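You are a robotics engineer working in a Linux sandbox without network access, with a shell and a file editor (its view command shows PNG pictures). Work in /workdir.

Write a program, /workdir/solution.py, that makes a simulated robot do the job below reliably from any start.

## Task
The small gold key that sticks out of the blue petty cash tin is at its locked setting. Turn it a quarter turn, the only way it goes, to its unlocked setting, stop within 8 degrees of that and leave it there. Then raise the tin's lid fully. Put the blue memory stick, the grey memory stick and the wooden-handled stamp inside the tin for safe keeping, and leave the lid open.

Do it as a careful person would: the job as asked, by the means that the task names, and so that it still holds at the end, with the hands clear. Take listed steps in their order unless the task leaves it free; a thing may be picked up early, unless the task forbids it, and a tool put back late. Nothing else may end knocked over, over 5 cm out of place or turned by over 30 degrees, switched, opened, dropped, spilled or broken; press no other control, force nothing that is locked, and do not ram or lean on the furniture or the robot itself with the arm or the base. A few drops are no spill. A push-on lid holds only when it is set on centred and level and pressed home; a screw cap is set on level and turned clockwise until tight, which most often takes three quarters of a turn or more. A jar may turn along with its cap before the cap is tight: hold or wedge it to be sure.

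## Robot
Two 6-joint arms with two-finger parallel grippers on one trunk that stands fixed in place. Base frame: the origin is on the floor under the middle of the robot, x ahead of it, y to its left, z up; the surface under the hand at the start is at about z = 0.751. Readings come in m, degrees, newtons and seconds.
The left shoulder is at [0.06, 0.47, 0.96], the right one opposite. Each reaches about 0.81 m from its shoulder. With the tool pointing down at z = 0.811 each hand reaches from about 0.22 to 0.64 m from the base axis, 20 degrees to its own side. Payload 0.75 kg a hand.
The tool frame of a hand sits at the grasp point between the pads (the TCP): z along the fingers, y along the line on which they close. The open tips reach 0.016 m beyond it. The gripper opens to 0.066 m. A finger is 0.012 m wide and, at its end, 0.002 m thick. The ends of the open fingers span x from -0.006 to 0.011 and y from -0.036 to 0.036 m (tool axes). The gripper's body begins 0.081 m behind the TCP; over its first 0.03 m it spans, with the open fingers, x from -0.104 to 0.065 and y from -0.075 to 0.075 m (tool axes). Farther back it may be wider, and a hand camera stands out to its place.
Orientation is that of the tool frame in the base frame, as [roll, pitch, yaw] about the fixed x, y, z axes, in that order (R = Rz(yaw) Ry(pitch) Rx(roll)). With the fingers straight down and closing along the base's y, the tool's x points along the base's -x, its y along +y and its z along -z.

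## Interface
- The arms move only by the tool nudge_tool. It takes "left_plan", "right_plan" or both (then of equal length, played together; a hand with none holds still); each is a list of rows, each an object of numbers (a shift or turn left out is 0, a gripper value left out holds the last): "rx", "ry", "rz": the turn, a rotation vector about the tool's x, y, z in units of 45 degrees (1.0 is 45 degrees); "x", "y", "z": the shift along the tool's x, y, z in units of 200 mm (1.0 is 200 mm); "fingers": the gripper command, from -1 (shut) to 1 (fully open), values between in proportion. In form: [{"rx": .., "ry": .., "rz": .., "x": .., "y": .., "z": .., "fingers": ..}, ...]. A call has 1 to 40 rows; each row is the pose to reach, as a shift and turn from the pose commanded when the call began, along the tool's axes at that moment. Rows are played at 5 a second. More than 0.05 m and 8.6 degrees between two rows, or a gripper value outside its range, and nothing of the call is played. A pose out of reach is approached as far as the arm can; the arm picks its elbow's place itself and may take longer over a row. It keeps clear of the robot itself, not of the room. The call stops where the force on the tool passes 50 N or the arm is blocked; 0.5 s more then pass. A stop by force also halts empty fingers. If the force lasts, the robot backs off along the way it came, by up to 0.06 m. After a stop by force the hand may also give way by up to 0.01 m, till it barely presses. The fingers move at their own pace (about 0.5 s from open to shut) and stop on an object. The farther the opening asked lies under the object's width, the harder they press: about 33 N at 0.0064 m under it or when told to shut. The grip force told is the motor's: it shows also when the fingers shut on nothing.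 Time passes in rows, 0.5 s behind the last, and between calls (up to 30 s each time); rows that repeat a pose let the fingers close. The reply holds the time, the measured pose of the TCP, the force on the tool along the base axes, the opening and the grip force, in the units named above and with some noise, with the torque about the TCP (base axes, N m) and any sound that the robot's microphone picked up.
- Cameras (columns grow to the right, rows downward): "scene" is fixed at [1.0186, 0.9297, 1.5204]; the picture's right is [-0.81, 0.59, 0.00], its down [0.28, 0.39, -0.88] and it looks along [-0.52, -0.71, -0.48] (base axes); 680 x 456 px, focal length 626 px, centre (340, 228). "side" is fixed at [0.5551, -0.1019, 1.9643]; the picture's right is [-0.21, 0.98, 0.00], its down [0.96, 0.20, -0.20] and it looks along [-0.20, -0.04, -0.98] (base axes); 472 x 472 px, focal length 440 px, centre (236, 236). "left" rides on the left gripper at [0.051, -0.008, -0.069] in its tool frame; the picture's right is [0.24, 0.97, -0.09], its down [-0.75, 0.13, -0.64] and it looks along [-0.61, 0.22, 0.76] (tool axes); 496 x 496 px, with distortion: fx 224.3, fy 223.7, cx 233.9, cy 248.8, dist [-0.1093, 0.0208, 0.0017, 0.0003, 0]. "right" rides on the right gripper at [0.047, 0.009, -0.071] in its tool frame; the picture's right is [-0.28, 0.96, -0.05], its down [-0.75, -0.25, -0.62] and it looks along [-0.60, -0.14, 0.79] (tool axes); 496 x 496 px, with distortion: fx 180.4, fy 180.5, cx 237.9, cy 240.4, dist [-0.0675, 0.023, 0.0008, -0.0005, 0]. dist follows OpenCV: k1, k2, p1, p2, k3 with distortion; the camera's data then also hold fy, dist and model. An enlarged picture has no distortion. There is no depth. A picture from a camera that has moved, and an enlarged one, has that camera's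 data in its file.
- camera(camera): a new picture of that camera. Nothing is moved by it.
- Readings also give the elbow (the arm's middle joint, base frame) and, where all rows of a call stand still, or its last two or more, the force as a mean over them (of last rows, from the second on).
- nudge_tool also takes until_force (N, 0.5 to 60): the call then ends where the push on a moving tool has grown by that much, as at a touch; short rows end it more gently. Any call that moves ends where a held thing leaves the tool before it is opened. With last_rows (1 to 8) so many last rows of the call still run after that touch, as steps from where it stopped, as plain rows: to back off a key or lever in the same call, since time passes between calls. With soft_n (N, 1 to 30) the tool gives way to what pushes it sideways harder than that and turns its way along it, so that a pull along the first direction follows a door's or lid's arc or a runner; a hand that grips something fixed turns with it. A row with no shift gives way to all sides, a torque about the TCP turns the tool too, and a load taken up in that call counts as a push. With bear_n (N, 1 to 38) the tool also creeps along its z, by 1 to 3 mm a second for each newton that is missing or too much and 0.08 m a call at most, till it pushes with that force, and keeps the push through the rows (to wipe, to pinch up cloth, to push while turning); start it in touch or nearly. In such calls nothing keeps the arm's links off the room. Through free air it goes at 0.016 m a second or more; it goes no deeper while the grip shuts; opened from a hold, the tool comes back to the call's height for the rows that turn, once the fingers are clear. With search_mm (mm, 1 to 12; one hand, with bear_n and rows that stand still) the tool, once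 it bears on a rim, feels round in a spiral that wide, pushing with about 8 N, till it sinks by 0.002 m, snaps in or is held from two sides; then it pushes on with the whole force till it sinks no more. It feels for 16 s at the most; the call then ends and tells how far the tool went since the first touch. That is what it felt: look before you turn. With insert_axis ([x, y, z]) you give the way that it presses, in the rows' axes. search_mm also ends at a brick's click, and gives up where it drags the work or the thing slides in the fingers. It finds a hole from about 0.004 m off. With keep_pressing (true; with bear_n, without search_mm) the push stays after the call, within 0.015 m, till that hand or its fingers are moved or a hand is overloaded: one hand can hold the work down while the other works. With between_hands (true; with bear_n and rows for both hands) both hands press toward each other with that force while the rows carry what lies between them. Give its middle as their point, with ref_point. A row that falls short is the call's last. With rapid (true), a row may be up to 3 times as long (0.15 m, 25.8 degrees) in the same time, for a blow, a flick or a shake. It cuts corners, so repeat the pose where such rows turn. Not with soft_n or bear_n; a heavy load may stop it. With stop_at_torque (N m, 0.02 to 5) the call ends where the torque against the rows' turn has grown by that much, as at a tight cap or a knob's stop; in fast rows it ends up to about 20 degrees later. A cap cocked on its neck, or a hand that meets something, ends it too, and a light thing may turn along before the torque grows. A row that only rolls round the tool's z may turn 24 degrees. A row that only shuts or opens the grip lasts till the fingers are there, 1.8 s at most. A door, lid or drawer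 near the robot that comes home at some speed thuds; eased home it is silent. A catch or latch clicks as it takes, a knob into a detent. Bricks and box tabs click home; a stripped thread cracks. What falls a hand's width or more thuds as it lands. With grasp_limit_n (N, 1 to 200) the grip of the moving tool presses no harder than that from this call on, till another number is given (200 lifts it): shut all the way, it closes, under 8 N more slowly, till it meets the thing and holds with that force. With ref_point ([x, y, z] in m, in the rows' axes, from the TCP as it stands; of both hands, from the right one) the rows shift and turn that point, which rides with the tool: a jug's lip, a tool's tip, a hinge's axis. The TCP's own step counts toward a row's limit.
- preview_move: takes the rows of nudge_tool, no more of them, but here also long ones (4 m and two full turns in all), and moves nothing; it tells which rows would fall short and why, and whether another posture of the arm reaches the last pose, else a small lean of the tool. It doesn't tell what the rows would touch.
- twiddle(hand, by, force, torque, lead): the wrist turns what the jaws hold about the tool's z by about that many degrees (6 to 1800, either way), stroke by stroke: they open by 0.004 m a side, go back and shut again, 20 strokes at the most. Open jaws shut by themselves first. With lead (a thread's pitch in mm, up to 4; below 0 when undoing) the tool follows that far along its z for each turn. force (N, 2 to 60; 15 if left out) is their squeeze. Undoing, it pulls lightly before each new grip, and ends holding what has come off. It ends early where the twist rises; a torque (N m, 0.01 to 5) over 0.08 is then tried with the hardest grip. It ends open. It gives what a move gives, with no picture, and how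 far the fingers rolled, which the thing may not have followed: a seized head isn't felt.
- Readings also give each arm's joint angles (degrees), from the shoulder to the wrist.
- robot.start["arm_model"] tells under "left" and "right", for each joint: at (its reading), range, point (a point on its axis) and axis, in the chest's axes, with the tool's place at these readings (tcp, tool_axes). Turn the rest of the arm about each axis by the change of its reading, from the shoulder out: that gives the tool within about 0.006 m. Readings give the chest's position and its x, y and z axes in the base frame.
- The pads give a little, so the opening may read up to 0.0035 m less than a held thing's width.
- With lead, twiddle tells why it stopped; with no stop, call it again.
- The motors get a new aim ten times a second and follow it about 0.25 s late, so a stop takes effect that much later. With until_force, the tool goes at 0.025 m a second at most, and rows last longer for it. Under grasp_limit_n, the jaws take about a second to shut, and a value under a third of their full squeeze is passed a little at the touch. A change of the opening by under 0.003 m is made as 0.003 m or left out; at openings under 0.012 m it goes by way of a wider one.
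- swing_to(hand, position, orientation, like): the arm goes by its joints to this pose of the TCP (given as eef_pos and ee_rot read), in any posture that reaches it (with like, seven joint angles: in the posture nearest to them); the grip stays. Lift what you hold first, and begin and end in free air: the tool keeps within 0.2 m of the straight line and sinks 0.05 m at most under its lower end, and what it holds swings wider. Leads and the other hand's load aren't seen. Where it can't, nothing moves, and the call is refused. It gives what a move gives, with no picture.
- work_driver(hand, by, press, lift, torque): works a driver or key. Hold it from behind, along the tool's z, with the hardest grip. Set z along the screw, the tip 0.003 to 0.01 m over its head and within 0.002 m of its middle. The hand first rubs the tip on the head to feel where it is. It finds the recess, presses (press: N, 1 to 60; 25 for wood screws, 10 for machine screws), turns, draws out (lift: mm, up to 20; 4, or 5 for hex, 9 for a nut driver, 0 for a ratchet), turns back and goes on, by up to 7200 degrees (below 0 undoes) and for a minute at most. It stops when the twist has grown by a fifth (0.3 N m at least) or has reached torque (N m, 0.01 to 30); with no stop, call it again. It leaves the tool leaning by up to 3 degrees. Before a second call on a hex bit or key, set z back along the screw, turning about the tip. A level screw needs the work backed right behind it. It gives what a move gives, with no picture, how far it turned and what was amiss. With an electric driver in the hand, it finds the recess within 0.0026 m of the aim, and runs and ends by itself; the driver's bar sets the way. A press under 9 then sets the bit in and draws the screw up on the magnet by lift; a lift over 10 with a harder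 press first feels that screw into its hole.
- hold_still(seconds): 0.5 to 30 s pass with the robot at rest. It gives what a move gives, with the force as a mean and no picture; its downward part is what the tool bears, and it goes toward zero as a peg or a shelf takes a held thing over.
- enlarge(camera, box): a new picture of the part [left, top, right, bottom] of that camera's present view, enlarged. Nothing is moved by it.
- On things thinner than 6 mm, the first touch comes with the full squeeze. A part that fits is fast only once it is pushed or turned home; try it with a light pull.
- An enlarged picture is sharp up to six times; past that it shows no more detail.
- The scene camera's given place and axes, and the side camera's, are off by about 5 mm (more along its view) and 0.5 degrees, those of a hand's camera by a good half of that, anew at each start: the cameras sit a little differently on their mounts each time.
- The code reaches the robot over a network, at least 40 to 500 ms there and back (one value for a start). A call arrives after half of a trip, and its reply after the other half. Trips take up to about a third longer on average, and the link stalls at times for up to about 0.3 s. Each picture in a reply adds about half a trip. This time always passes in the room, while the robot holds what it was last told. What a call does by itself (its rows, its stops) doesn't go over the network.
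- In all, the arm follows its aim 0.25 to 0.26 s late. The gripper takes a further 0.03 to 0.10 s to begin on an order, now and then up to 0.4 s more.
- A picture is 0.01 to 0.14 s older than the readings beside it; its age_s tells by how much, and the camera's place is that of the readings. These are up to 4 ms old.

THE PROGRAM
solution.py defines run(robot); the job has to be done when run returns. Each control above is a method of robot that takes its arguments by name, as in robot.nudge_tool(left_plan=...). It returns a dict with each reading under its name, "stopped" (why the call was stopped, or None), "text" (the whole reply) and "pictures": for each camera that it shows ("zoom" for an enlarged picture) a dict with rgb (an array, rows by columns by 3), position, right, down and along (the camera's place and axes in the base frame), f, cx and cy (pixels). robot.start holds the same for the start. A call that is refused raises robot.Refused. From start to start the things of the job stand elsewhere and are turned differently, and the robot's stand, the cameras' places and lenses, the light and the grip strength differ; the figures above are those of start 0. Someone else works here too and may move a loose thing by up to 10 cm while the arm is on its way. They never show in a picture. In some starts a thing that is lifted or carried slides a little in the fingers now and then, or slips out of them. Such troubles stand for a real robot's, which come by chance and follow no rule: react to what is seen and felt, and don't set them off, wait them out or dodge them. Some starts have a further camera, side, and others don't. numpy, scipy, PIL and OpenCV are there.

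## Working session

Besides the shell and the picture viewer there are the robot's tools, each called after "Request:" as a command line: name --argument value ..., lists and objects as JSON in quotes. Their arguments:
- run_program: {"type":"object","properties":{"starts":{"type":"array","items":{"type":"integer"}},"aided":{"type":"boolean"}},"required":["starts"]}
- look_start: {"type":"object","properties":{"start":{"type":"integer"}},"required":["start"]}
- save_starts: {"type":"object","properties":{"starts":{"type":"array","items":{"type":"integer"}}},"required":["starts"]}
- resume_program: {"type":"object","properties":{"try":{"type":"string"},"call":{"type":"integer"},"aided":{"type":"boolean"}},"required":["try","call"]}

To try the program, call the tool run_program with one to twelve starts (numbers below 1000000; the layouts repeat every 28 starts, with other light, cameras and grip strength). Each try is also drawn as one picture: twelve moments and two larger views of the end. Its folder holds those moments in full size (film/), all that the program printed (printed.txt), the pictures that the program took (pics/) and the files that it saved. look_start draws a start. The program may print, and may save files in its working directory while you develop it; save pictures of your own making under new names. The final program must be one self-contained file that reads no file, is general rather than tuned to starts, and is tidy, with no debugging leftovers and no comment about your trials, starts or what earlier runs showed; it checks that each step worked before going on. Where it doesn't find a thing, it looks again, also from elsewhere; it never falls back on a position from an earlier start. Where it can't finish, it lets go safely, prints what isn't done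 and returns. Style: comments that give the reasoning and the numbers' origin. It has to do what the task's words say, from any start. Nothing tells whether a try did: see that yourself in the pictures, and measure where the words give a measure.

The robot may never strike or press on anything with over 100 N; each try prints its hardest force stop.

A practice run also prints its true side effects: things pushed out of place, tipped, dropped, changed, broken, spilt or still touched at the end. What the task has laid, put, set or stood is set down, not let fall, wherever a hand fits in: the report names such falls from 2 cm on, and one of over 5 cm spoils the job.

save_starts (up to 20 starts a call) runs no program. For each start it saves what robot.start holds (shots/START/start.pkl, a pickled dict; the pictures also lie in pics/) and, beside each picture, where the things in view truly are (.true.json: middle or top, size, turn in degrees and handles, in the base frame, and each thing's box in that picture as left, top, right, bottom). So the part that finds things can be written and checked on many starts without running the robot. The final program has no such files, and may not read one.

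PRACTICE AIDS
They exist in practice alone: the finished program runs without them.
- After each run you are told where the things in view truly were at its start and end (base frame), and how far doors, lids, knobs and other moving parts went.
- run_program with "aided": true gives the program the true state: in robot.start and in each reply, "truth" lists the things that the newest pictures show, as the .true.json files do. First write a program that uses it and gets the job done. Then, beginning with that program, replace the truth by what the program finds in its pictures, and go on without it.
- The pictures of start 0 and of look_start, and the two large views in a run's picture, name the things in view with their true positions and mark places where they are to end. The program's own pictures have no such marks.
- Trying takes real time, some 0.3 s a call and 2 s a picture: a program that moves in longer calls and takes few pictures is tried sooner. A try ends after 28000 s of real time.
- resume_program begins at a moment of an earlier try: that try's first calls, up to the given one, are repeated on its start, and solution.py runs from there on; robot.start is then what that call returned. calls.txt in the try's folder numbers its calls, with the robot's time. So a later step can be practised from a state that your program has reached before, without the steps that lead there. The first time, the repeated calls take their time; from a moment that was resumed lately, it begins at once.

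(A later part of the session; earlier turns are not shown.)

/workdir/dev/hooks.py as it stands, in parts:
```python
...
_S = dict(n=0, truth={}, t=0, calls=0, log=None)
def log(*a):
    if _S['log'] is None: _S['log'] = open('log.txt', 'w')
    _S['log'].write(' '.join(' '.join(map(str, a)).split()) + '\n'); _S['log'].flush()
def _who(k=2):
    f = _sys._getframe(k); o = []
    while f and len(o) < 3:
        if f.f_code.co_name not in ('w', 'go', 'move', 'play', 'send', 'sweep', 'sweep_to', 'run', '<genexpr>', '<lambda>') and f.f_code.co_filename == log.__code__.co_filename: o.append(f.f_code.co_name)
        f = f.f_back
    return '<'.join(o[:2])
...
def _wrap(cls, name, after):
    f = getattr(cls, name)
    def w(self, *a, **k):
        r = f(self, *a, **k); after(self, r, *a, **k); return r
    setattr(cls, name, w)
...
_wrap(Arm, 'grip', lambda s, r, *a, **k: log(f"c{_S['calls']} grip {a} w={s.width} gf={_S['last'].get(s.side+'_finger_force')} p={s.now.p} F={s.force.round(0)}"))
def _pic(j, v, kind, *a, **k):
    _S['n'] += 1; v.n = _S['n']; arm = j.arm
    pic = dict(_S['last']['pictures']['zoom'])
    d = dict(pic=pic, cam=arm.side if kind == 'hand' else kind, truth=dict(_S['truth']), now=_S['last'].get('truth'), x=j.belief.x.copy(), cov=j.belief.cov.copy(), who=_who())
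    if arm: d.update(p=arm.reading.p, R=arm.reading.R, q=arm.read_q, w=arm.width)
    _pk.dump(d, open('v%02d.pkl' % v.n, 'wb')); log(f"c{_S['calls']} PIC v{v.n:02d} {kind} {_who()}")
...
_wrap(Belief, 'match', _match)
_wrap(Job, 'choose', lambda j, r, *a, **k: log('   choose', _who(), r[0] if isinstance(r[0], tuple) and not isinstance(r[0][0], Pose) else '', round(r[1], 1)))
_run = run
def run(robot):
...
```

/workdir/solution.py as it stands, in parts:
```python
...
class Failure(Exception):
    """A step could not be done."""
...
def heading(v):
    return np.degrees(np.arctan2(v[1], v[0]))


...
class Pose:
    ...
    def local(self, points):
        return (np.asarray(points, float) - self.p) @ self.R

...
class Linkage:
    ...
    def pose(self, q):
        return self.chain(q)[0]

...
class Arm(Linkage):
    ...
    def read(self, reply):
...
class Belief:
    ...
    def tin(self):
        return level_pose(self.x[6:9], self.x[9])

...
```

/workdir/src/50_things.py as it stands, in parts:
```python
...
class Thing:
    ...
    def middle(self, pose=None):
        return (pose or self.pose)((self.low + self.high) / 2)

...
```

```bash
cd /workdir && head -c 29000 src/60_job.py
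```

```text
# ---------------------------------------------------------------- the job

FACING = frame(-Y, -UP)  # in the tin's axes: fingers toward its front, hand camera below them
FLOOR = 0.004            # the height of the tin's floor; the coins on it are 2 mm thick
LID_OPEN = 105           # where the lid meets its stop


def tips_at(point, R):
    """The tool pose with these axes that puts the middle of the fingertips at a point."""
    return Pose(point - R @ [PAD_X, 0, TIP], R)


class Job:
    def __init__(self, robot):
        self.robot = robot
        self.lenses = robot.start["pictures"]
        self.fixed = [name for name in ("scene", "side") if name in self.lenses]
        self.arms = [Arm(robot, side) for side in ("left", "right")]
        self.arm = self.looked_from = None
        self.belief = Belief()
        self.reams = None
        self.desk_error = 0.0  # how much higher than believed the desk was felt to be
        self.things = [Stick("blue memory stick", True), Stick("grey memory stick", False), Stamp("stamp")]
        self.held = None       # the thing in the hand, its pose in the tool's axes, and the grasp

    # ------------------------------------------------------------ looking at the tin

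    def picture(self, kind="hand", point=None, radius=None):
        """A sharp, undistorted view from a camera: all of it, or of what is around a point."""
        name = self.arm.side if kind == "hand" else kind
        lens = self.lenses[name]
        size = np.array(lens["rgb"].shape[1::-1])
        box = np.r_[0, 0, size]
        if point is not None:
            eye = Pose(lens["position"], np.column_stack([lens[k] for k in ("right", "down", "along")]))
            if kind == "hand":
                eye = self.arm.now * self.arm.at_start.inverse() * eye
            x, y, depth = eye.local(point)
            if depth > 0.01:
                half = size * np.clip(lens["f"] * radius / depth / size[1], 1 / 12, 0.5)
                middle = np.array([x, y]) * lens["f"] / depth + [lens["cx"], lens["cy"]]
                middle = np.clip(middle, half, size - half)
                box = np.r_[middle - half, middle + half]
        reply = self.robot.enlarge(camera=name, box=[int(round(edge)) for edge in box])
        view = self.belief.set_camera(View(reply["pictures"]["zoom"], kind, self.arm))
        if kind == "hand":
            hide_fingers(view)
        return view

    def believe(self, belief):
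        self.belief = belief
        if self.arm:
            self.arm.misread = belief.x[belief.JOINTS].copy()

    def track(self, view):
        """Update the belief from a view of the tin. Tells whether the tin was as expected."""
        belief = self.belief
        if view.kind == "hand":
            # Play in the joints changes their misreading a little as they move.
            moved = np.abs(view.read_q - self.looked_from).max()
            belief.loosen(belief.JOINTS, min(0.1 + 0.01 * moved, 0.35))
            self.looked_from = view.read_q
        marks = [LOCK, [0, HALF_DEPTH, RIM]]
        J = jacobian(lambda x: belief.set_camera(view, x).pose.local(belief.placed(marks, [BODY, LID], x)),
                     belief.x, belief.SPREAD * 0.01)
        spread = np.sqrt(np.einsum("mik,kl,mil->m", J, belief.cov, J).max())
        spread *= view.f / np.linalg.norm(belief.placed(LOCK) - view.pose.p)
        fitted, share = belief.match(view, tin_edges, min(2.2 * spread + 6, 50))
        if share > 0.45:
            self.believe(fitted)
        self.belief.set_camera(view)
        return share > 0.45

    def search_tin(self, view, height=None):
        """Find the shut tin anywhere in a view, key toward the camera. Tells whether it is there."""
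        best, most = None, 0.45
        for guess in tin_guesses(view, height):
            if level_pose(guess[:3], guess[3]).local(view.pose.p)[1] < 0:
                guess[3] -= 180
            belief = self.belief.copy()
            belief.forget_tin(guess)
            belief, share = belief.match(view, tin_edges, 0.03 * view.scale(guess[:3]))
            if share > most:
                best, most = belief, share
            if share > 0.7:
                break
        if best:
            self.believe(best)
        self.belief.set_camera(view)
        return best is not None

    def find_tin(self):
        """Seek the tin with the fixed cameras, and failing that with each hand's, high over the desk."""
        for name in self.fixed:
            if self.search_tin(View(self.lenses[name], name)) or self.search_tin(self.picture(name)):
                view = self.picture(name, self.belief.placed([0, 0, 0.04]), 0.17)
                if self.track(view) or self.search_tin(view):
                    return view
        for arm, yaw in itertools.product(self.arms, (0, 45)):
            self.take(arm)
            waist = rot(UP, -np.sign(arm.shoulder[1]) * yaw)
            arm.move(Pose(arm.shoulder + waist @ [0.33, 0, 0.21], waist @ frame(-UP + 0.25 * X, -X)), speed=0.2)
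            view = self.picture()
            if self.search_tin(view):
                return view
        raise Failure("the tin wasn't found")

    def check_tin(self):
        """Look at the shut tin from the hand; if it has been moved, find it again."""
        view = self.picture()
        if not (self.track(view) or self.search_tin(view, self.belief.tin.p[2])):
            raise Failure("the tin is lost from sight")
        return view

    def measure(self, which, angles):
        """Look at which of these angles the lid or the key is, and where the tin has slid to."""
        view = self.picture()
        self.belief.x[which] = best_angle(view, self.belief, which, angles)
        self.belief.loosen(which, 3)
        self.belief.loosen(Belief.TIN, [0.003, 0.003, 0, 1.5])
        if not self.track(view):
            raise Failure("the tin isn't as it should be")
        return self.belief.x[which]

    def take(self, arm):
        """Work with this arm from now on, and find by its fingers how its camera sits."""
        if arm is self.arm:
            return
        if self.arm:
            self.arm.move(self.arm.at_start, speed=0.2)
        self.arm, self.looked_from = arm, arm.read_q
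        self.belief.forget_arm()
        self.believe(self.belief)
        view = self.picture()
        self.seat_camera(view)
        if self.belief.tin.p.any():
            self.track(view)

    def seat_camera(self, view):
        if self.belief.spread(Belief.CAMERA["hand"])[0] > 0.002:
            fitted, share = self.belief.match(view, finger_edges, 0.12 * view.f)
            if share > 0.7:
                self.believe(fitted)
            hide_fingers(self.belief.set_camera(view))

    def survey(self):
        """Find the tin, take the arm that can best turn its key, and look at all from the key's side."""
        view = self.find_tin()
        wrong_side = lock_missing(view, self.belief)
        for _ in range(2):
            self.belief.x[Belief.YAW] += 180 * wrong_side
            self.take(min(self.arms, key=lambda arm: self.plan_key(arm)[1]))
            self.travel(self.viewpoint([-0.03, 0.22, 0.24], 70), OPEN)
            view = self.picture()
            self.seat_camera(view)
            if not (self.track(view) or self.search_tin(view, self.belief.tin.p[2])):
                raise Failure("the tin is lost from sight")
            wrong_side = lock_missing(view, self.belief)
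            if not wrong_side:
                self.reams = self.belief.tin.inverse() * find_reams(view, self.belief)
                for thing in self.things:
                    self.spot(thing, view, self.belief.placed([0, 0.15, 0]), 0.33)
                return
        raise Failure("the key wasn't found")

    # ------------------------------------------------------------ moving

    @property
    def desk(self):
        return self.belief.tin.p[2] - REAMS[2] + self.desk_error

    def ground_boxes(self, but=None):
        """The desk, the reams and the loose things, each as (pose, lower corner, upper corner)."""
        boxes = [(level_pose(UP * self.desk, 0), [-2, -2, -1], [2, 2, 0])]
        if self.reams:
            boxes.append((self.belief.tin * self.reams, -REAMS - 0.003, (REAMS + 0.003) * [1, 1, 0]))
        return boxes + [box for thing in self.things if thing is not but for box in thing.boxes()]

    def tin_boxes(self):
        """The tin's four sloping walls, the key with the lock's cam behind it, and the lid."""
        tin, size = self.belief.tin, np.array([HALF_LENGTH, HALF_DEPTH, RIM]) + 0.002
        boxes = [(tin * level_pose(0 * UP, yaw), low, size) for yaw in (0, 180)
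                 for low in ([HALF_LENGTH - 0.011, -HALF_DEPTH, 0], [-HALF_LENGTH, HALF_DEPTH - 0.011, 0])]
        lid = tin * Pose(HINGE, turn(X * self.belief.x[Belief.LID_ANGLE]))
        return boxes + [(tin, [-0.012, 0.084, 0.028], [0.012, 0.114, 0.038]),
                        (tin, [-0.01, 0.055, 0.024], [0.022, 0.084, 0.042]),
                        (lid, [-HALF_LENGTH, 0, -0.003], [HALF_LENGTH, 0.18, 0.035])]

    def choose(self, options, boxes, width, arm=None, load=None):
        """The best of options (cost, function giving poses): cheap, in easy reach and clear of boxes.

        Gives its poses and its whole cost. A joint at its limit adds 25 and a touch 44.
        """
        arm, points = arm or self.arm, hand_points(width)
        margins = np.minimum(0.2 * (TIP - points[:, 2]), 0.01)  # the fingertips may come close
        if load is not None:
            points, margins = np.vstack([points, load]), np.r_[margins, np.full(len(load), 0.01)]
        best, least = None, np.inf
        for cost, path in sorted(options, key=lambda option: option[0]):
            if cost >= least:
                break
            poses = path()
            cost += max(0, 5 - arm.room(arm.solve(poses))) ** 2
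            crowding = 0
            for pose, (place, low, high) in itertools.product(poses, boxes):
                if cost + crowding >= least:
                    break
                lack = margins - box_distance((place.inverse() * pose)(points), low, high)
                crowding = max(crowding, (max(lack.max(), 0) / 0.0015) ** 2)
            if cost + crowding < least:
                best, least = poses, cost + crowding
        return best, least

    def viewpoint(self, place, pitch):
        """A reachable pose near a place (in the tin's axes), facing the tin and pitched down."""
        tin = self.belief.tin
        home = unit((self.arm.shoulder - tin(place)) * [1, 1, 0])

        def path(more, yaw, nearer):
            return [Pose(tin(place) + home * nearer, tin.R @ rot(UP, yaw) @ rot(X, pitch + more) @ FACING)]
        ways = itertools.product(range(-30, 31, 10), range(-40, 61, 10), (0, 0.03, 0.06, 0.1, 0.15))
        return self.choose([(np.sum(np.divide(way, [15, 20, 0.04]) ** 2), partial(path, *way)) for way in ways],
                           self.tin_boxes(), OPEN)[0][0]

    def lifted(self, pose):
        """A pose raised, if need be, till the fingers and their load pass 3 cm over the tin's rim."""
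        points = [[PAD_X, side * OPEN / 2, TIP] for side in (-1, 1)]
        if self.held:
            points = np.vstack([points, self.held[1](self.held[0].corners)])
        return self.arm.raised(pose, UP * max(self.belief.tin.p[2] + RIM + 0.03 - pose(points)[:, 2].min(), 0))

    def travel(self, goal, width=None):
        """Go up, over with all joints turning evenly, and down to a pose."""
        ends = [self.arm.solve([self.lifted(pose)])[0] for pose in (self.arm.now, goal)]
        steps = int(np.abs(ends[1] - ends[0]).max() / 7) + 2
        self.arm.move(*[self.lifted(self.arm.pose(q)) for q in np.linspace(*ends, steps)], goal,
                      speed=0.16, width=width)

    # ------------------------------------------------------------ the key

    KEY_STEPS = (0, 28, 56, 80, 106)

    def key_pose(self, angle, lean, back=0.0):
        """The fingertips on the widest part of the key's bow, turned about the lock, or drawn back.

        Flat pads can pivot on the bow, so the hand may lean in its plane; leaning out of that
        plane, the second angle, swings the tin a little and is a last resort for reach.
        """
        R = rot(Y, angle) @ rot(UP, lean[1]) @ rot(X, lean[0]) @ FACING
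        return tips_at(self.belief.placed(LOCK + Y * (0.014 + back)), self.belief.tin.R @ R)

    def plan_key(self, arm):
        """The hand's pose as a function of the key's angle, and the plan's cost."""
        def path(angle, lean):
            poses = [self.key_pose(angle, lean, back) for back in (0, 0.025 if angle > 90 else 0.004)]
            poses[0].lean = lean
            return poses
        leans, whole = [], 0
        for angle in self.KEY_STEPS:
            poses, cost = self.choose([((lean[0] / 8) ** 2 + (lean[1] / 3) ** 2, partial(path, angle, lean))
                                       for lean in itertools.product(range(-24, 25, 4), range(-10, 11, 2))],
                                      self.ground_boxes(), 0.02, arm)
            leans.append(poses[0].lean)
            whole += cost

        def hand(angle, back=0.0):
            return self.key_pose(angle, [np.interp(angle, self.KEY_STEPS, lean) for lean in zip(*leans)], back)
        return hand, whole

    def turn_key(self):
        """The lock is stiff over its first 10 degrees and then almost free.

        The key has 8 degrees of play and winds up by some 30 more before a stiff lock gives,
        which it does more readily to a brisk turn. Past 60 it would twist out of its slot.
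        """
        arm = self.arm
        self.travel(self.viewpoint([0, 0.165, 0.1], 25), OPEN)
        self.check_tin()
        hand, _ = self.plan_key(arm)
        arm.move(arm.raised(hand(0), self.belief.tin.R @ [0, 0.02, 0.01]), width=0.04)
        self.check_tin()
        angle = 0
        for _ in range(8):
            arm.move(hand(angle), speed=0.1 if angle else 0.06)
            arm.settle(hand(angle))
            if angle == 0:
                arm.grip(0)
                # Pushing in by 2 mm keeps the key home.
                arm.play(arm.solve([hand(to, -0.002) for to in (24, 48, 56, 46, 40)]), rapid=True)
            else:
                # A light grip can't force anything. Turning back a little takes out the play.
                arm.grip(0, 10)
                arm.move(*[hand(to) for to in (*range(int(angle) + 6, 106, 6), 106, 106, 101, 96)])
            arm.grip(0.04)
            angle = self.measure(Belief.KEY_ANGLE, range(0, 111, 5))
            if angle > 88:
                arm.move(hand(96, 0.025), speed=0.06)
                return
            if angle < 25:  # the key has sprung back
                angle = 0
        raise Failure("the key won't turn")

    # ------------------------------------------------------------ the lid

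    def lip_pose(self, lean, angle, back=0.0):
        """The shut fingertips in the corner under the lid's lip, with the lid at an angle."""
        pitch, yaw_shut, yaw_open = lean
        R = (rot(UP, np.interp(angle, [20, 100], [yaw_shut, yaw_open]))
             @ rot(X, np.interp(angle, [10, 70], [0, pitch])) @ rot(Y, 90) @ FACING)
        pose = tips_at(self.belief.placed(HINGE + rot(X, angle) @ [0, 0.171, 0.0005]), self.belief.tin.R @ R)
        return pose.shifted(-pose.R[:, 2] * back)

    def plan_lid(self):
        """The hand's pose as a function of the lid's angle."""
        def path(lean):
            poses = [self.lip_pose(lean, 0, 0.035)] + [self.lip_pose(lean, angle) for angle in range(0, 106, 15)]
            poses[0].lean = lean
            return poses
        leans = itertools.product(range(-20, 31, 10), range(-16, 33, 8), range(-30, 51, 10))
        poses, _ = self.choose([(((lean[0] - 10) / 15) ** 2 + (lean[1] / 12) ** 2 + (lean[2] / 20) ** 2,
                                 partial(path, lean)) for lean in leans], self.ground_boxes(), 0)
        return partial(self.lip_pose, poses[0].lean)

    def raise_lid(self):
        """Hook the lip and follow its arc: the tin slides at 2 N, so the fingers mustn't drag.

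        From about 90 degrees the lid sinks to its stop by itself; pushed past that it tips the tin.
        """
        arm, hand = self.arm, self.plan_lid()
        arm.move(hand(-1.8, 0.035), width=0)
        self.check_tin()
        arm.move(hand(-1.8), speed=0.04)
        arm.settle(hand(-1.8))
        arm.move(*[hand(angle) for angle in range(0, 11, 2)])
        if self.measure(Belief.LID_ANGLE, [8]) < 3:
            raise Failure("the lid doesn't rise")
        arm.move(*[hand(angle) for angle in range(13, 95, 3)], hand(94, 0.04))
        for _ in range(3):
            arm.move(hand(94, 0.15), width=OPEN)
            angle = self.measure(Belief.LID_ANGLE, [0, *range(75, 106, 3)])
            if angle > LID_OPEN - 3:
                return
            if angle < 70:
                break
            arm.move(hand(angle, 0.03), width=0)
            arm.move(hand(angle), hand(LID_OPEN - 1), hand(LID_OPEN - 1, 0.04), speed=0.04)
        raise Failure("the lid doesn't stay open")

    # ------------------------------------------------------------ the loose things

    def in_tin(self, places):
        return np.all(np.abs(self.belief.tin.local(places)[..., :2]) < [HALF_LENGTH - 0.01, HALF_DEPTH - 0.01], -1)

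    def spot(self, thing, view, centre, radius):
        """Seek a thing in a view, within a radius of a point. Tells whether it is there."""
        tin = self.belief.tin
        reams = tin * self.reams
        blocked = view.cover(reams(box_corners(-REAMS, REAMS * [1, 1, 0])),
                             *[self.belief.placed(corners, part) for part, corners in BLUE_PARTS])

        def on_desk(places):
            return sample(blocked.view(np.uint8), view.project(places)[None])[0] == 0

        def on_reams(places):
            return np.all(np.abs(reams.local(places)[..., :2]) < REAMS[:2], -1) & ~self.in_tin(places)

        levels = [(self.desk, on_desk)]
        if thing.handled:
            levels += [(tin.p[2] + FLOOR, self.in_tin)] + [(tin.p[2], on_reams)] * thing.tumbled
        sightings = [sighting for level, possible in levels
                     for sighting in thing.sightings(view, np.r_[centre[:2], level], radius, possible)]
        score, pose = max(sightings, key=lambda sighting: sighting[0], default=(0, None))
        if score > 0.52:
            thing.pose = pose
        return score > 0.52

    def glance(self, thing, radius):
        """Look from where the hand is at where a thing should be."""
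        view = self.picture("hand", thing.middle(), radius)
        stamp = self.things[-1]
        if thing is not stamp and not stamp.handled:  # it is tall enough to be in the way
            self.spot(stamp, view, thing.middle(), 0.2)
        return self.spot(thing, view, thing.middle(), radius + 0.03)

    def search(self, thing):
        """Look for a thing all about the tin, first from the place nearest to where it was."""
        tin = self.belief.tin
        places = [[-0.03, 0.22, 0.24], [0.15, 0.24, 0.16], [-0.18, 0.3, 0.16], [-0.22, 0.12, 0.16],
                  [0, 0.07, 0.16], [0, 0.36, 0.16], [0.22, 0.12, 0.2]]
        if thing.pose:
            places.sort(key=lambda place: np.linalg.norm((tin(place - 0.05 * Y) - thing.pose.p)[:2]))
        for place in places:
            self.travel(self.viewpoint(place, 80), OPEN)
            view = self.picture()
            self.track(view)
            if self.spot(thing, view, tin(place - 0.05 * Y), 0.25):
                return
        for name, side in itertools.product(self.fixed, (-1, 1)):
            centre = tin([0.15 * side, 0.15, -REAMS[2]])
            if self.spot(thing, self.picture(name, centre, 0.22), centre, 0.25):
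                return
        raise Lost("it wasn't found")

    def grasp_pose(self, thing, point, way, width, pitch, lean):
        """The pads on a point, but no deeper than what the thing rests on lets the fingertips go."""
        R = rot(UP, way - 90) @ rot(X, lean) @ rot(Y, -pitch) @ frame(-UP, -X)
        pose = Pose(point - R @ [PAD_X, 0, -0.002], R)
        tips = pose(np.vstack([finger_corners(width, side, 0) for side in (-1, 1)]))
        return pose.shifted(R[:, 2] / R[2, 2] * max(thing.level - tips[:, 2].min(), 0))

    def plan_grasp(self, thing):
        """The poses of a grasp, from the grasp itself upward, the fingers' opening, and the cost.

        The hand has to lean out by about 25 degrees to reach into the tin, so it grasps like that.
        """
        tin = self.belief.tin
        beyond = tin.local(thing.pose.p) * [1, 1, 0]
        beyond -= np.clip(beyond, [-HALF_LENGTH, -HALF_DEPTH, 0], [HALF_LENGTH, HALF_DEPTH, 0])
        away = tin.R @ beyond / max(np.linalg.norm(beyond), 0.001)

        def path(drift, *grasp):
            pose = self.grasp_pose(thing, *grasp)
            poses = [pose] + [self.arm.raised(pose, (UP + drift * away) * height) for height in (0.035, 0.07, 0.1)]
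            return poses + [self.lifted(poses[-1])]

        plans = []
        for width in sorted({grip[3] for grip in thing.grips()}):
            opening = min(width + thing.SPARE, OPEN)
            options = [(cost + ((pitch - thing.PITCH) / 15) ** 2 + (lean / 8) ** 2 + 3 * abs(drift),
                        partial(path, drift, point, way, opening, pitch, lean))
                       for cost, point, way, size, leans in thing.grips() if size == width
                       for pitch in range(-20, 46, 5) for lean in leans for drift in (0, 0.3)]
            if not plans or plans[0][1] > min(cost for cost, _ in options):
                plans.append((*self.choose(options, self.ground_boxes(thing) + self.tin_boxes(), opening), opening))
        return min(plans, key=lambda plan: plan[1])

    def touch_down(self, pose, most):
        """Lower the hand to a pose and on in small steps, till it stays 3 mm short of its aim.

        The arm is so soft that this presses with only a few newtons.
        """
        for below in np.arange(0.003, most, 0.003):
            self.arm.move(pose.shifted(-UP * below), speed=0.04)
            if self.arm.now.p[2] - pose.p[2] + below > 0.003:
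                return True
        return False

    def pick_up(self, thing):
        """Close in on a thing, looking again at each stage, since it may be moved meanwhile."""
        arm = self.arm
        for _ in range(4):
            poses, cost, opening = self.plan_grasp(thing)
            if cost > 150:
                raise Failure("the hand can't get at it")
            if arm.now.gap(poses[3])[0] < 0.02 and arm.now.gap(poses[3])[1] < 25:
                break
            self.travel(poses[3], OPEN)
            if not self.glance(thing, 0.13):
                self.search(thing)
        arm.move(poses[2], poses[1], width=opening)
        before = thing.pose
        if not self.glance(thing, 0.07) or np.linalg.norm(thing.hold(before) - thing.hold(thing.pose)) > 0.015:
            arm.move(*poses[2:4])
            raise Failure("it has moved")
        correction = thing.shift(before)
        grasp, over = correction * poses[0], correction * poses[0].toward(poses[1], 0.45)
        arm.move(over, speed=0.06)
        arm.settle(over, 0.002)
        if grasp([PAD_X, 0, TIP])[2] > thing.level + 0.012:
            arm.move(grasp, speed=0.04)
        elif self.touch_down(grasp, 0.016):
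            felt = arm.now.p[2] - grasp.p[2]
            if abs(thing.level - self.desk) < 0.01:
                self.desk_error = np.clip(self.desk_error + felt, -0.005, 0.005)
            thing.pose = thing.pose.shifted(UP * felt)
        arm.grip(0)
        if arm.width < 0.004:
            arm.grip(opening)
            arm.move(*poses[1:4])
            raise Failure("the fingers missed it")
        self.held = thing, arm.now.inverse() * thing.pose, arm.now
        thing.handled = True
        arm.move(*poses[1:], speed=0.1)

    def plan_place(self):
        """The pose in which the held thing rests on the tin's floor, clear of the walls and the others.

        The stamp has to be set down upright, so the end of the tin that is nearest is kept for it.
        """
        thing, in_hand, grasp = self.held
        tin, stamp, load = self.belief.tin, self.things[-1], in_hand(thing.corners)
        near = np.sign(tin.local(self.arm.shoulder)[0])
        others = [other.pose(other.corners) for other in self.things if other is not thing and other.pose]
        if thing is not stamp and not (stamp.pose and self.in_tin(stamp.pose.p)):
            others.append(tin(ring(0.03, 0) + [0.065 * near, 0.01, 0]))
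        others = np.vstack(others + [tin.p + 1])[:, :2]
        home = heading(self.arm.shoulder - tin.p) - heading(grasp.R @ [1, 0, -1])
        options = []
        for yaw, tilt in itertools.product((0, 20, -20, 40, -40, 65, -65, 90, -90, 135, -135, 180), thing.TILTS):
            R = rot(UP, home + yaw) @ grasp.R @ rot(Y, tilt)
            hanging = load @ R.T
            foot = np.r_[(R @ thing.middle(in_hand))[:2], hanging[:, 2].min()]
            for u, n in itertools.product(np.arange(-0.075, 0.08, 0.015), np.arange(-0.03, 0.04, 0.015)):
                pose = Pose(tin([u, n, FLOOR]) - foot, R)
                gap = np.linalg.norm(pose(load)[:, None, :2] - others, axis=2).min()
                cost = (yaw / 40) ** 2 + (tilt / 12) ** 2 + (n / 0.03) ** 2 + (max(0.025 - gap, 0) / 0.004) ** 2
                options.append((cost + 8 * (0.075 - near * u), lambda pose=pose: [pose, self.lifted(pose)]))
        boxes = self.tin_boxes() + [box for other in self.things if other is not thing for box in other.boxes()]
        return self.choose(options, boxes, min(self.arm.width + 0.014, OPEN), load=load)

    def set_down(self, pose):
        """Lower the held thing to a pose until it rests, and let go of it."""
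        arm, (thing, in_hand, _) = self.arm, self.held
        arm.move(arm.raised(pose, UP * 0.02), speed=0.08)
        self.touch_down(pose.shifted(UP * 0.002), 0.013)
        thing.pose, self.held = arm.now * in_hand, None
        arm.grip(min(arm.width + 0.014, OPEN))
        arm.move(arm.raised(pose, UP * 0.03), arm.raised(pose, UP * 0.085), speed=0.08)

    def put_in(self):
        tin = self.belief.tin
        (pose, over), cost = self.plan_place()
        if cost > 150:
            raise Failure("there is no place for it in the tin")
        self.travel(over)
        if self.arm.width < 0.004:
            raise Stopped("it has slipped out")
        self.belief.loosen(Belief.TIN, [0.002, 0.002, 0, 1])
        self.track(self.picture())
        self.set_down(self.belief.tin * tin.inverse() * pose)

    def let_go(self):
        """Free the hand: what it still holds goes back to where it was taken from."""
        arm = self.arm
        if self.held and arm.width > 0.004:
            self.travel(arm.raised(self.held[2], UP * 0.03))
            self.set_down(self.held[2])
        elif self.held:
            thing, self.held = self.held[0], None
            thing.pose, thing.tumbled = arm.now, True
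        arm.grip(max(arm.width, 0.03))

    def put_away(self, thing):
        seen = thing.pose is not None
        for _ in range(7):
            try:
                self.let_go()
                if not seen:
                    self.search(thing)
                if self.in_tin(thing.middle()):
                    return
                self.pick_up(thing)
                self.put_in()
                self.arm.grip(OPEN)
                seen = self.glance(thing, 0.07)
            except Lost:
                raise
            except Failure as failure:
                seen, last = False, failure
                print("retry:", failure)
        raise Failure("it couldn't be put in")


def run(robot):
    job = Job(robot)
    job.survey()
    job.turn_key()
    job.raise_lid()
    for thing in job.things:
        try:
            job.put_away(thing)
        except Failure as failure:
            print(f"Not done: the {thing.name} isn't in the tin: {failure}.")
    job.let_go()
    job.travel(job.viewpoint([-0.03, 0.2, 0.24], 70), OPEN)
    job.track(job.picture())
```

```bash
cd /workdir && cat dev/rep.py && python - <<'E'
import re
s=open('dev/hooks.py').read()
add='''
_TN = {'blue memory stick': 'backup memory stick', 'grey memory stick': 'archive memory stick', 'stamp': 'paid stamp'}
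def _tt(th):
    t = _S['truth'].get(_TN[th.name])
    return f"TRUE {np.round(t['centre'],3)} z0 {t['foot_top_z'][0]} yaw {t['yaw']} tilt {t['tilt']}" if t else ''
def _spot(j, r, th, v, c, rad):
    log(f"   spot {th.name[:5]} {r}", f"{th.middle().round(3)} z0 {th.level:.3f} yaw {heading(th.pose.R[:,0]):.0f} up {th.pose.R[2,2]:.1f}" if r else '', 'sc', _S.get('sc'), _tt(th)); _S['sc'] = []
_wrap(Job, 'spot', _spot)
def _sight(cls):
    f = cls.sightings
    def w(self, *a, **k):
        r = list(f(self, *a, **k)); _S.setdefault('sc', []).extend(round(float(x[0]), 2) for x in r); return r
    cls.sightings = w
_sight(Stick); _sight(Stamp)
def _ori(p): return f"z{p.R[:,2].round(2)} y{p.R[:,1].round(2)}"
_wrap(Job, 'plan_grasp', lambda j, r, th: log(f"   grasp {th.name[:5]} cost {r[1]:.1f} open {r[2]:.3f} {r[0][0].p.round(3)} {_ori(r[0][0])}"))
_wrap(Job, 'plan_place', lambda j, r: log(f"   place cost {r[1]:.1f} {j.belief.tin.local(r[0][0].p).round(3)} {_ori(r[0][0])}"))
_fi = Failure.__init__
def _finit(s, *a): log('FAILURE', type(s).__name__, *a); _fi(s, *a)
Failure.__init__ = _finit
'''
s=s.replace("_wrap(Job, 'choose', lambda j, r, *a, **k: log('   choose', _who(), r[0] if isinstance(r[0], tuple) and not isinstance(r[0][0], Pose) else '', round(r[1], 1)))\n", "_wrap(Job, 'choose', lambda j, r, *a, **k: r[1] > 3 and log('   choose', _who(), round(r[1], 1)))"+add)
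open('dev/hooks.py','w').write(s)
E
cat src/*.py dev/hooks.py > solution.py && python -c "import solution"
```

```text
def rep(f,a,b,n=1):
    f='/workdir/src/'+f; s=open(f).read(); assert s.count(a)==n,(f,a,s.count(a)); open(f,'w').write(s.replace(a,b))
def cut(f,a,b,new):
    f='/workdir/src/'+f; s=open(f).read(); i=s.index(a); j=s.index(b,i+1) if b else len(s); open(f,'w').write(s[:i]+new+s[j:])
```

Request:
run_program --starts '[2]' --aided true

```text
start 2: the program crashed; ended at 1 s after 2 calls; force stops 0; side effects: none; picture: runs/019_start2/film.png
truly, at the start (base frame, m): petty cash tin lock middle [0.485, 0.078, 0.893], turned to 0.0 degrees (shut 0.0, open 90.0); petty cash tin lid middle [0.495, 0.008, 0.935], turned to -0.0 degrees (shut 0.0, open 105.0); backup memory stick middle [0.394, 0.199, 0.759], turned 100.0 degrees; archive memory stick middle [0.674, 0.212, 0.759], turned 100.0 degrees; petty cash tin middle [0.496, 0.005, 0.885], turned -171.0 degrees; paid stamp middle [0.292, 0.097, 0.794], turned -113.0 degrees; petty cash key middle [0.482, 0.095, 0.892], turned -171.0 degrees; laptop lid middle [0.56, -0.597, 0.88], turned to 116.3 degrees (shut 0.0, open 116.0)
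truly, at the end (base frame, m): petty cash tin lock middle [0.485, 0.078, 0.893], turned to 0.0 degrees (shut 0.0, open 90.0); petty cash tin lid middle [0.495, 0.008, 0.935], turned to -0.0 degrees (shut 0.0, open 105.0); backup memory stick middle [0.394, 0.199, 0.759], turned 100.0 degrees; archive memory stick middle [0.674, 0.212, 0.759], turned 100.0 degrees; petty cash tin middle [0.496, 0.005, 0.885], turned -171.0 degrees; paid stamp middle [0.292, 0.097, 0.794], turned -113.0 degrees; petty cash key middle [0.482, 0.095, 0.892], turned -171.0 degrees; laptop lid middle [0.56, -0.597, 0.88], turned to 116.3 degrees (shut 0.0, open 116.0)
truly, parts that move: petty cash tin lock turns from 0 (shut) to 90 (open) degrees: 0 at the start, 0 to 0 on the way, 0 at the end; petty cash tin lid turns from 0 (shut) to 105 (open) degrees: -0 at the start, -0 to -0 on the way, -0 at the end; laptop lid turns from 0 (shut) to 116 (open) degrees: 116.3 at the start, 116.3 to 116.3 on the way, 116.3 at the end
Traceback (most recent call last):
  File "solution.py", line 1536, in run
    try: _run(_Robot(robot))
         ~~~~^^^^^^^^^^^^^^^
  File "solution.py", line 1444, in run
    job.survey()
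    ~~~~~~~~~~^^
  File "solution.py", line 1030, in survey
    self.take(min(self.arms, key=lambda arm: self.plan_key(arm)[1]))
    ~~~~~~~~~^^^^^^^^^^^^^^^^^^^^^^^^^^^^^^^^^^^^^^^^^^^^^^^^^^^^^^^
  File "solution.py", line 1012, in take
    view = self.picture()
  File "solution.py", line 1487, in w
    r = f(self, *a, **k); after(self, r, *a, **k); return r
                          ~~~~~^^^^^^^^^^^^^^^^^^
TypeError: _pic() missing 1 required positional argument: 'kind'
```

```bash
cd /workdir && sed -i 's/def _pic(j, v, kind, \*a, \*\*k):/def _pic(j, v, kind="hand", *a, **k):/' dev/hooks.py && cat src/*.py dev/hooks.py > solution.py
```

```text
(no output)
```

Request:
run_program --starts '[2]' --aided true

```text
start 2: the program ran to its end; ended at 522 s after 247 calls; force stops 0; side effects: none; picture: runs/020_start2/film.png
truly, at the start (base frame, m): petty cash tin lock middle [0.485, 0.078, 0.893], turned to 0.0 degrees (shut 0.0, open 90.0); petty cash tin lid middle [0.495, 0.008, 0.935], turned to -0.0 degrees (shut 0.0, open 105.0); backup memory stick middle [0.394, 0.199, 0.759], turned 100.0 degrees; archive memory stick middle [0.674, 0.212, 0.759], turned 100.0 degrees; petty cash tin middle [0.496, 0.005, 0.885], turned -171.0 degrees; paid stamp middle [0.292, 0.097, 0.794], turned -113.0 degrees; petty cash key middle [0.482, 0.095, 0.892], turned -171.0 degrees; laptop lid middle [0.56, -0.597, 0.88], turned to 116.3 degrees (shut 0.0, open 116.0)
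truly, at the end (base frame, m): petty cash tin lock middle [0.49, 0.068, 0.891], turned to 90.0 degrees (shut 0.0, open 90.0); petty cash tin lid middle [0.516, -0.134, 0.993], turned to 105.0 degrees (shut 0.0, open 105.0); backup memory stick middle [0.515, -0.022, 0.869], turned 62.0 degrees; cash box top [0.498, -0.005, 0.863], turned -172.0 degrees; archive memory stick middle [0.674, 0.212, 0.759], turned 100.0 degrees; petty cash tin middle [0.498, -0.005, 0.885], turned -172.0 degrees; paid stamp middle [0.428, -0.018, 0.904], turned -71.0 degrees; petty cash key middle [0.486, 0.085, 0.892], turned 7.0 degrees; coin middle [0.487, 0.024, 0.864], turned -78.0 degrees; coin middle [0.455, 0.014, 0.864], turned -31.0 degrees; coin middle [0.412, 0.012, 0.864], turned 16.0 degrees; coin middle [0.531, 0.024, 0.864], turned -125.0 degrees; coin middle [0.574, 0.035, 0.864], turned -172.0 degrees; coin middle [0.454, -0.034, 0.864], turned -156.0 degrees; coin middle [0.499, -0.033, 0.864], turned 157.0 degrees; coin middle [0.541, -0.022, 0.864], turned 110.0 degrees
truly, parts that move: petty cash tin lock turns from 0 (shut) to 90 (open) degrees: 0 at the start, 0 to 90 on the way, 90 at the end; petty cash tin lid turns from 0 (shut) to 105 (open) degrees: -0 at the start, -0 to 105 on the way, 105 at the end; laptop lid turns from 0 (shut) to 116 (open) degrees: 116.3 at the start, 116.3 to 116.3 on the way, 116.3 at the end; ink pad lid turns from 0 (shut) to 175 (open) degrees: -0 at the start, -0 to -0 on the way, -0 at the end
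retry: it has moved
retry: it has moved
retry: it has moved
retry: it has moved
retry: it has moved
retry: it has moved
retry: it has moved
Not done: the grey memory stick isn't in the tin: it couldn't be put in.
```

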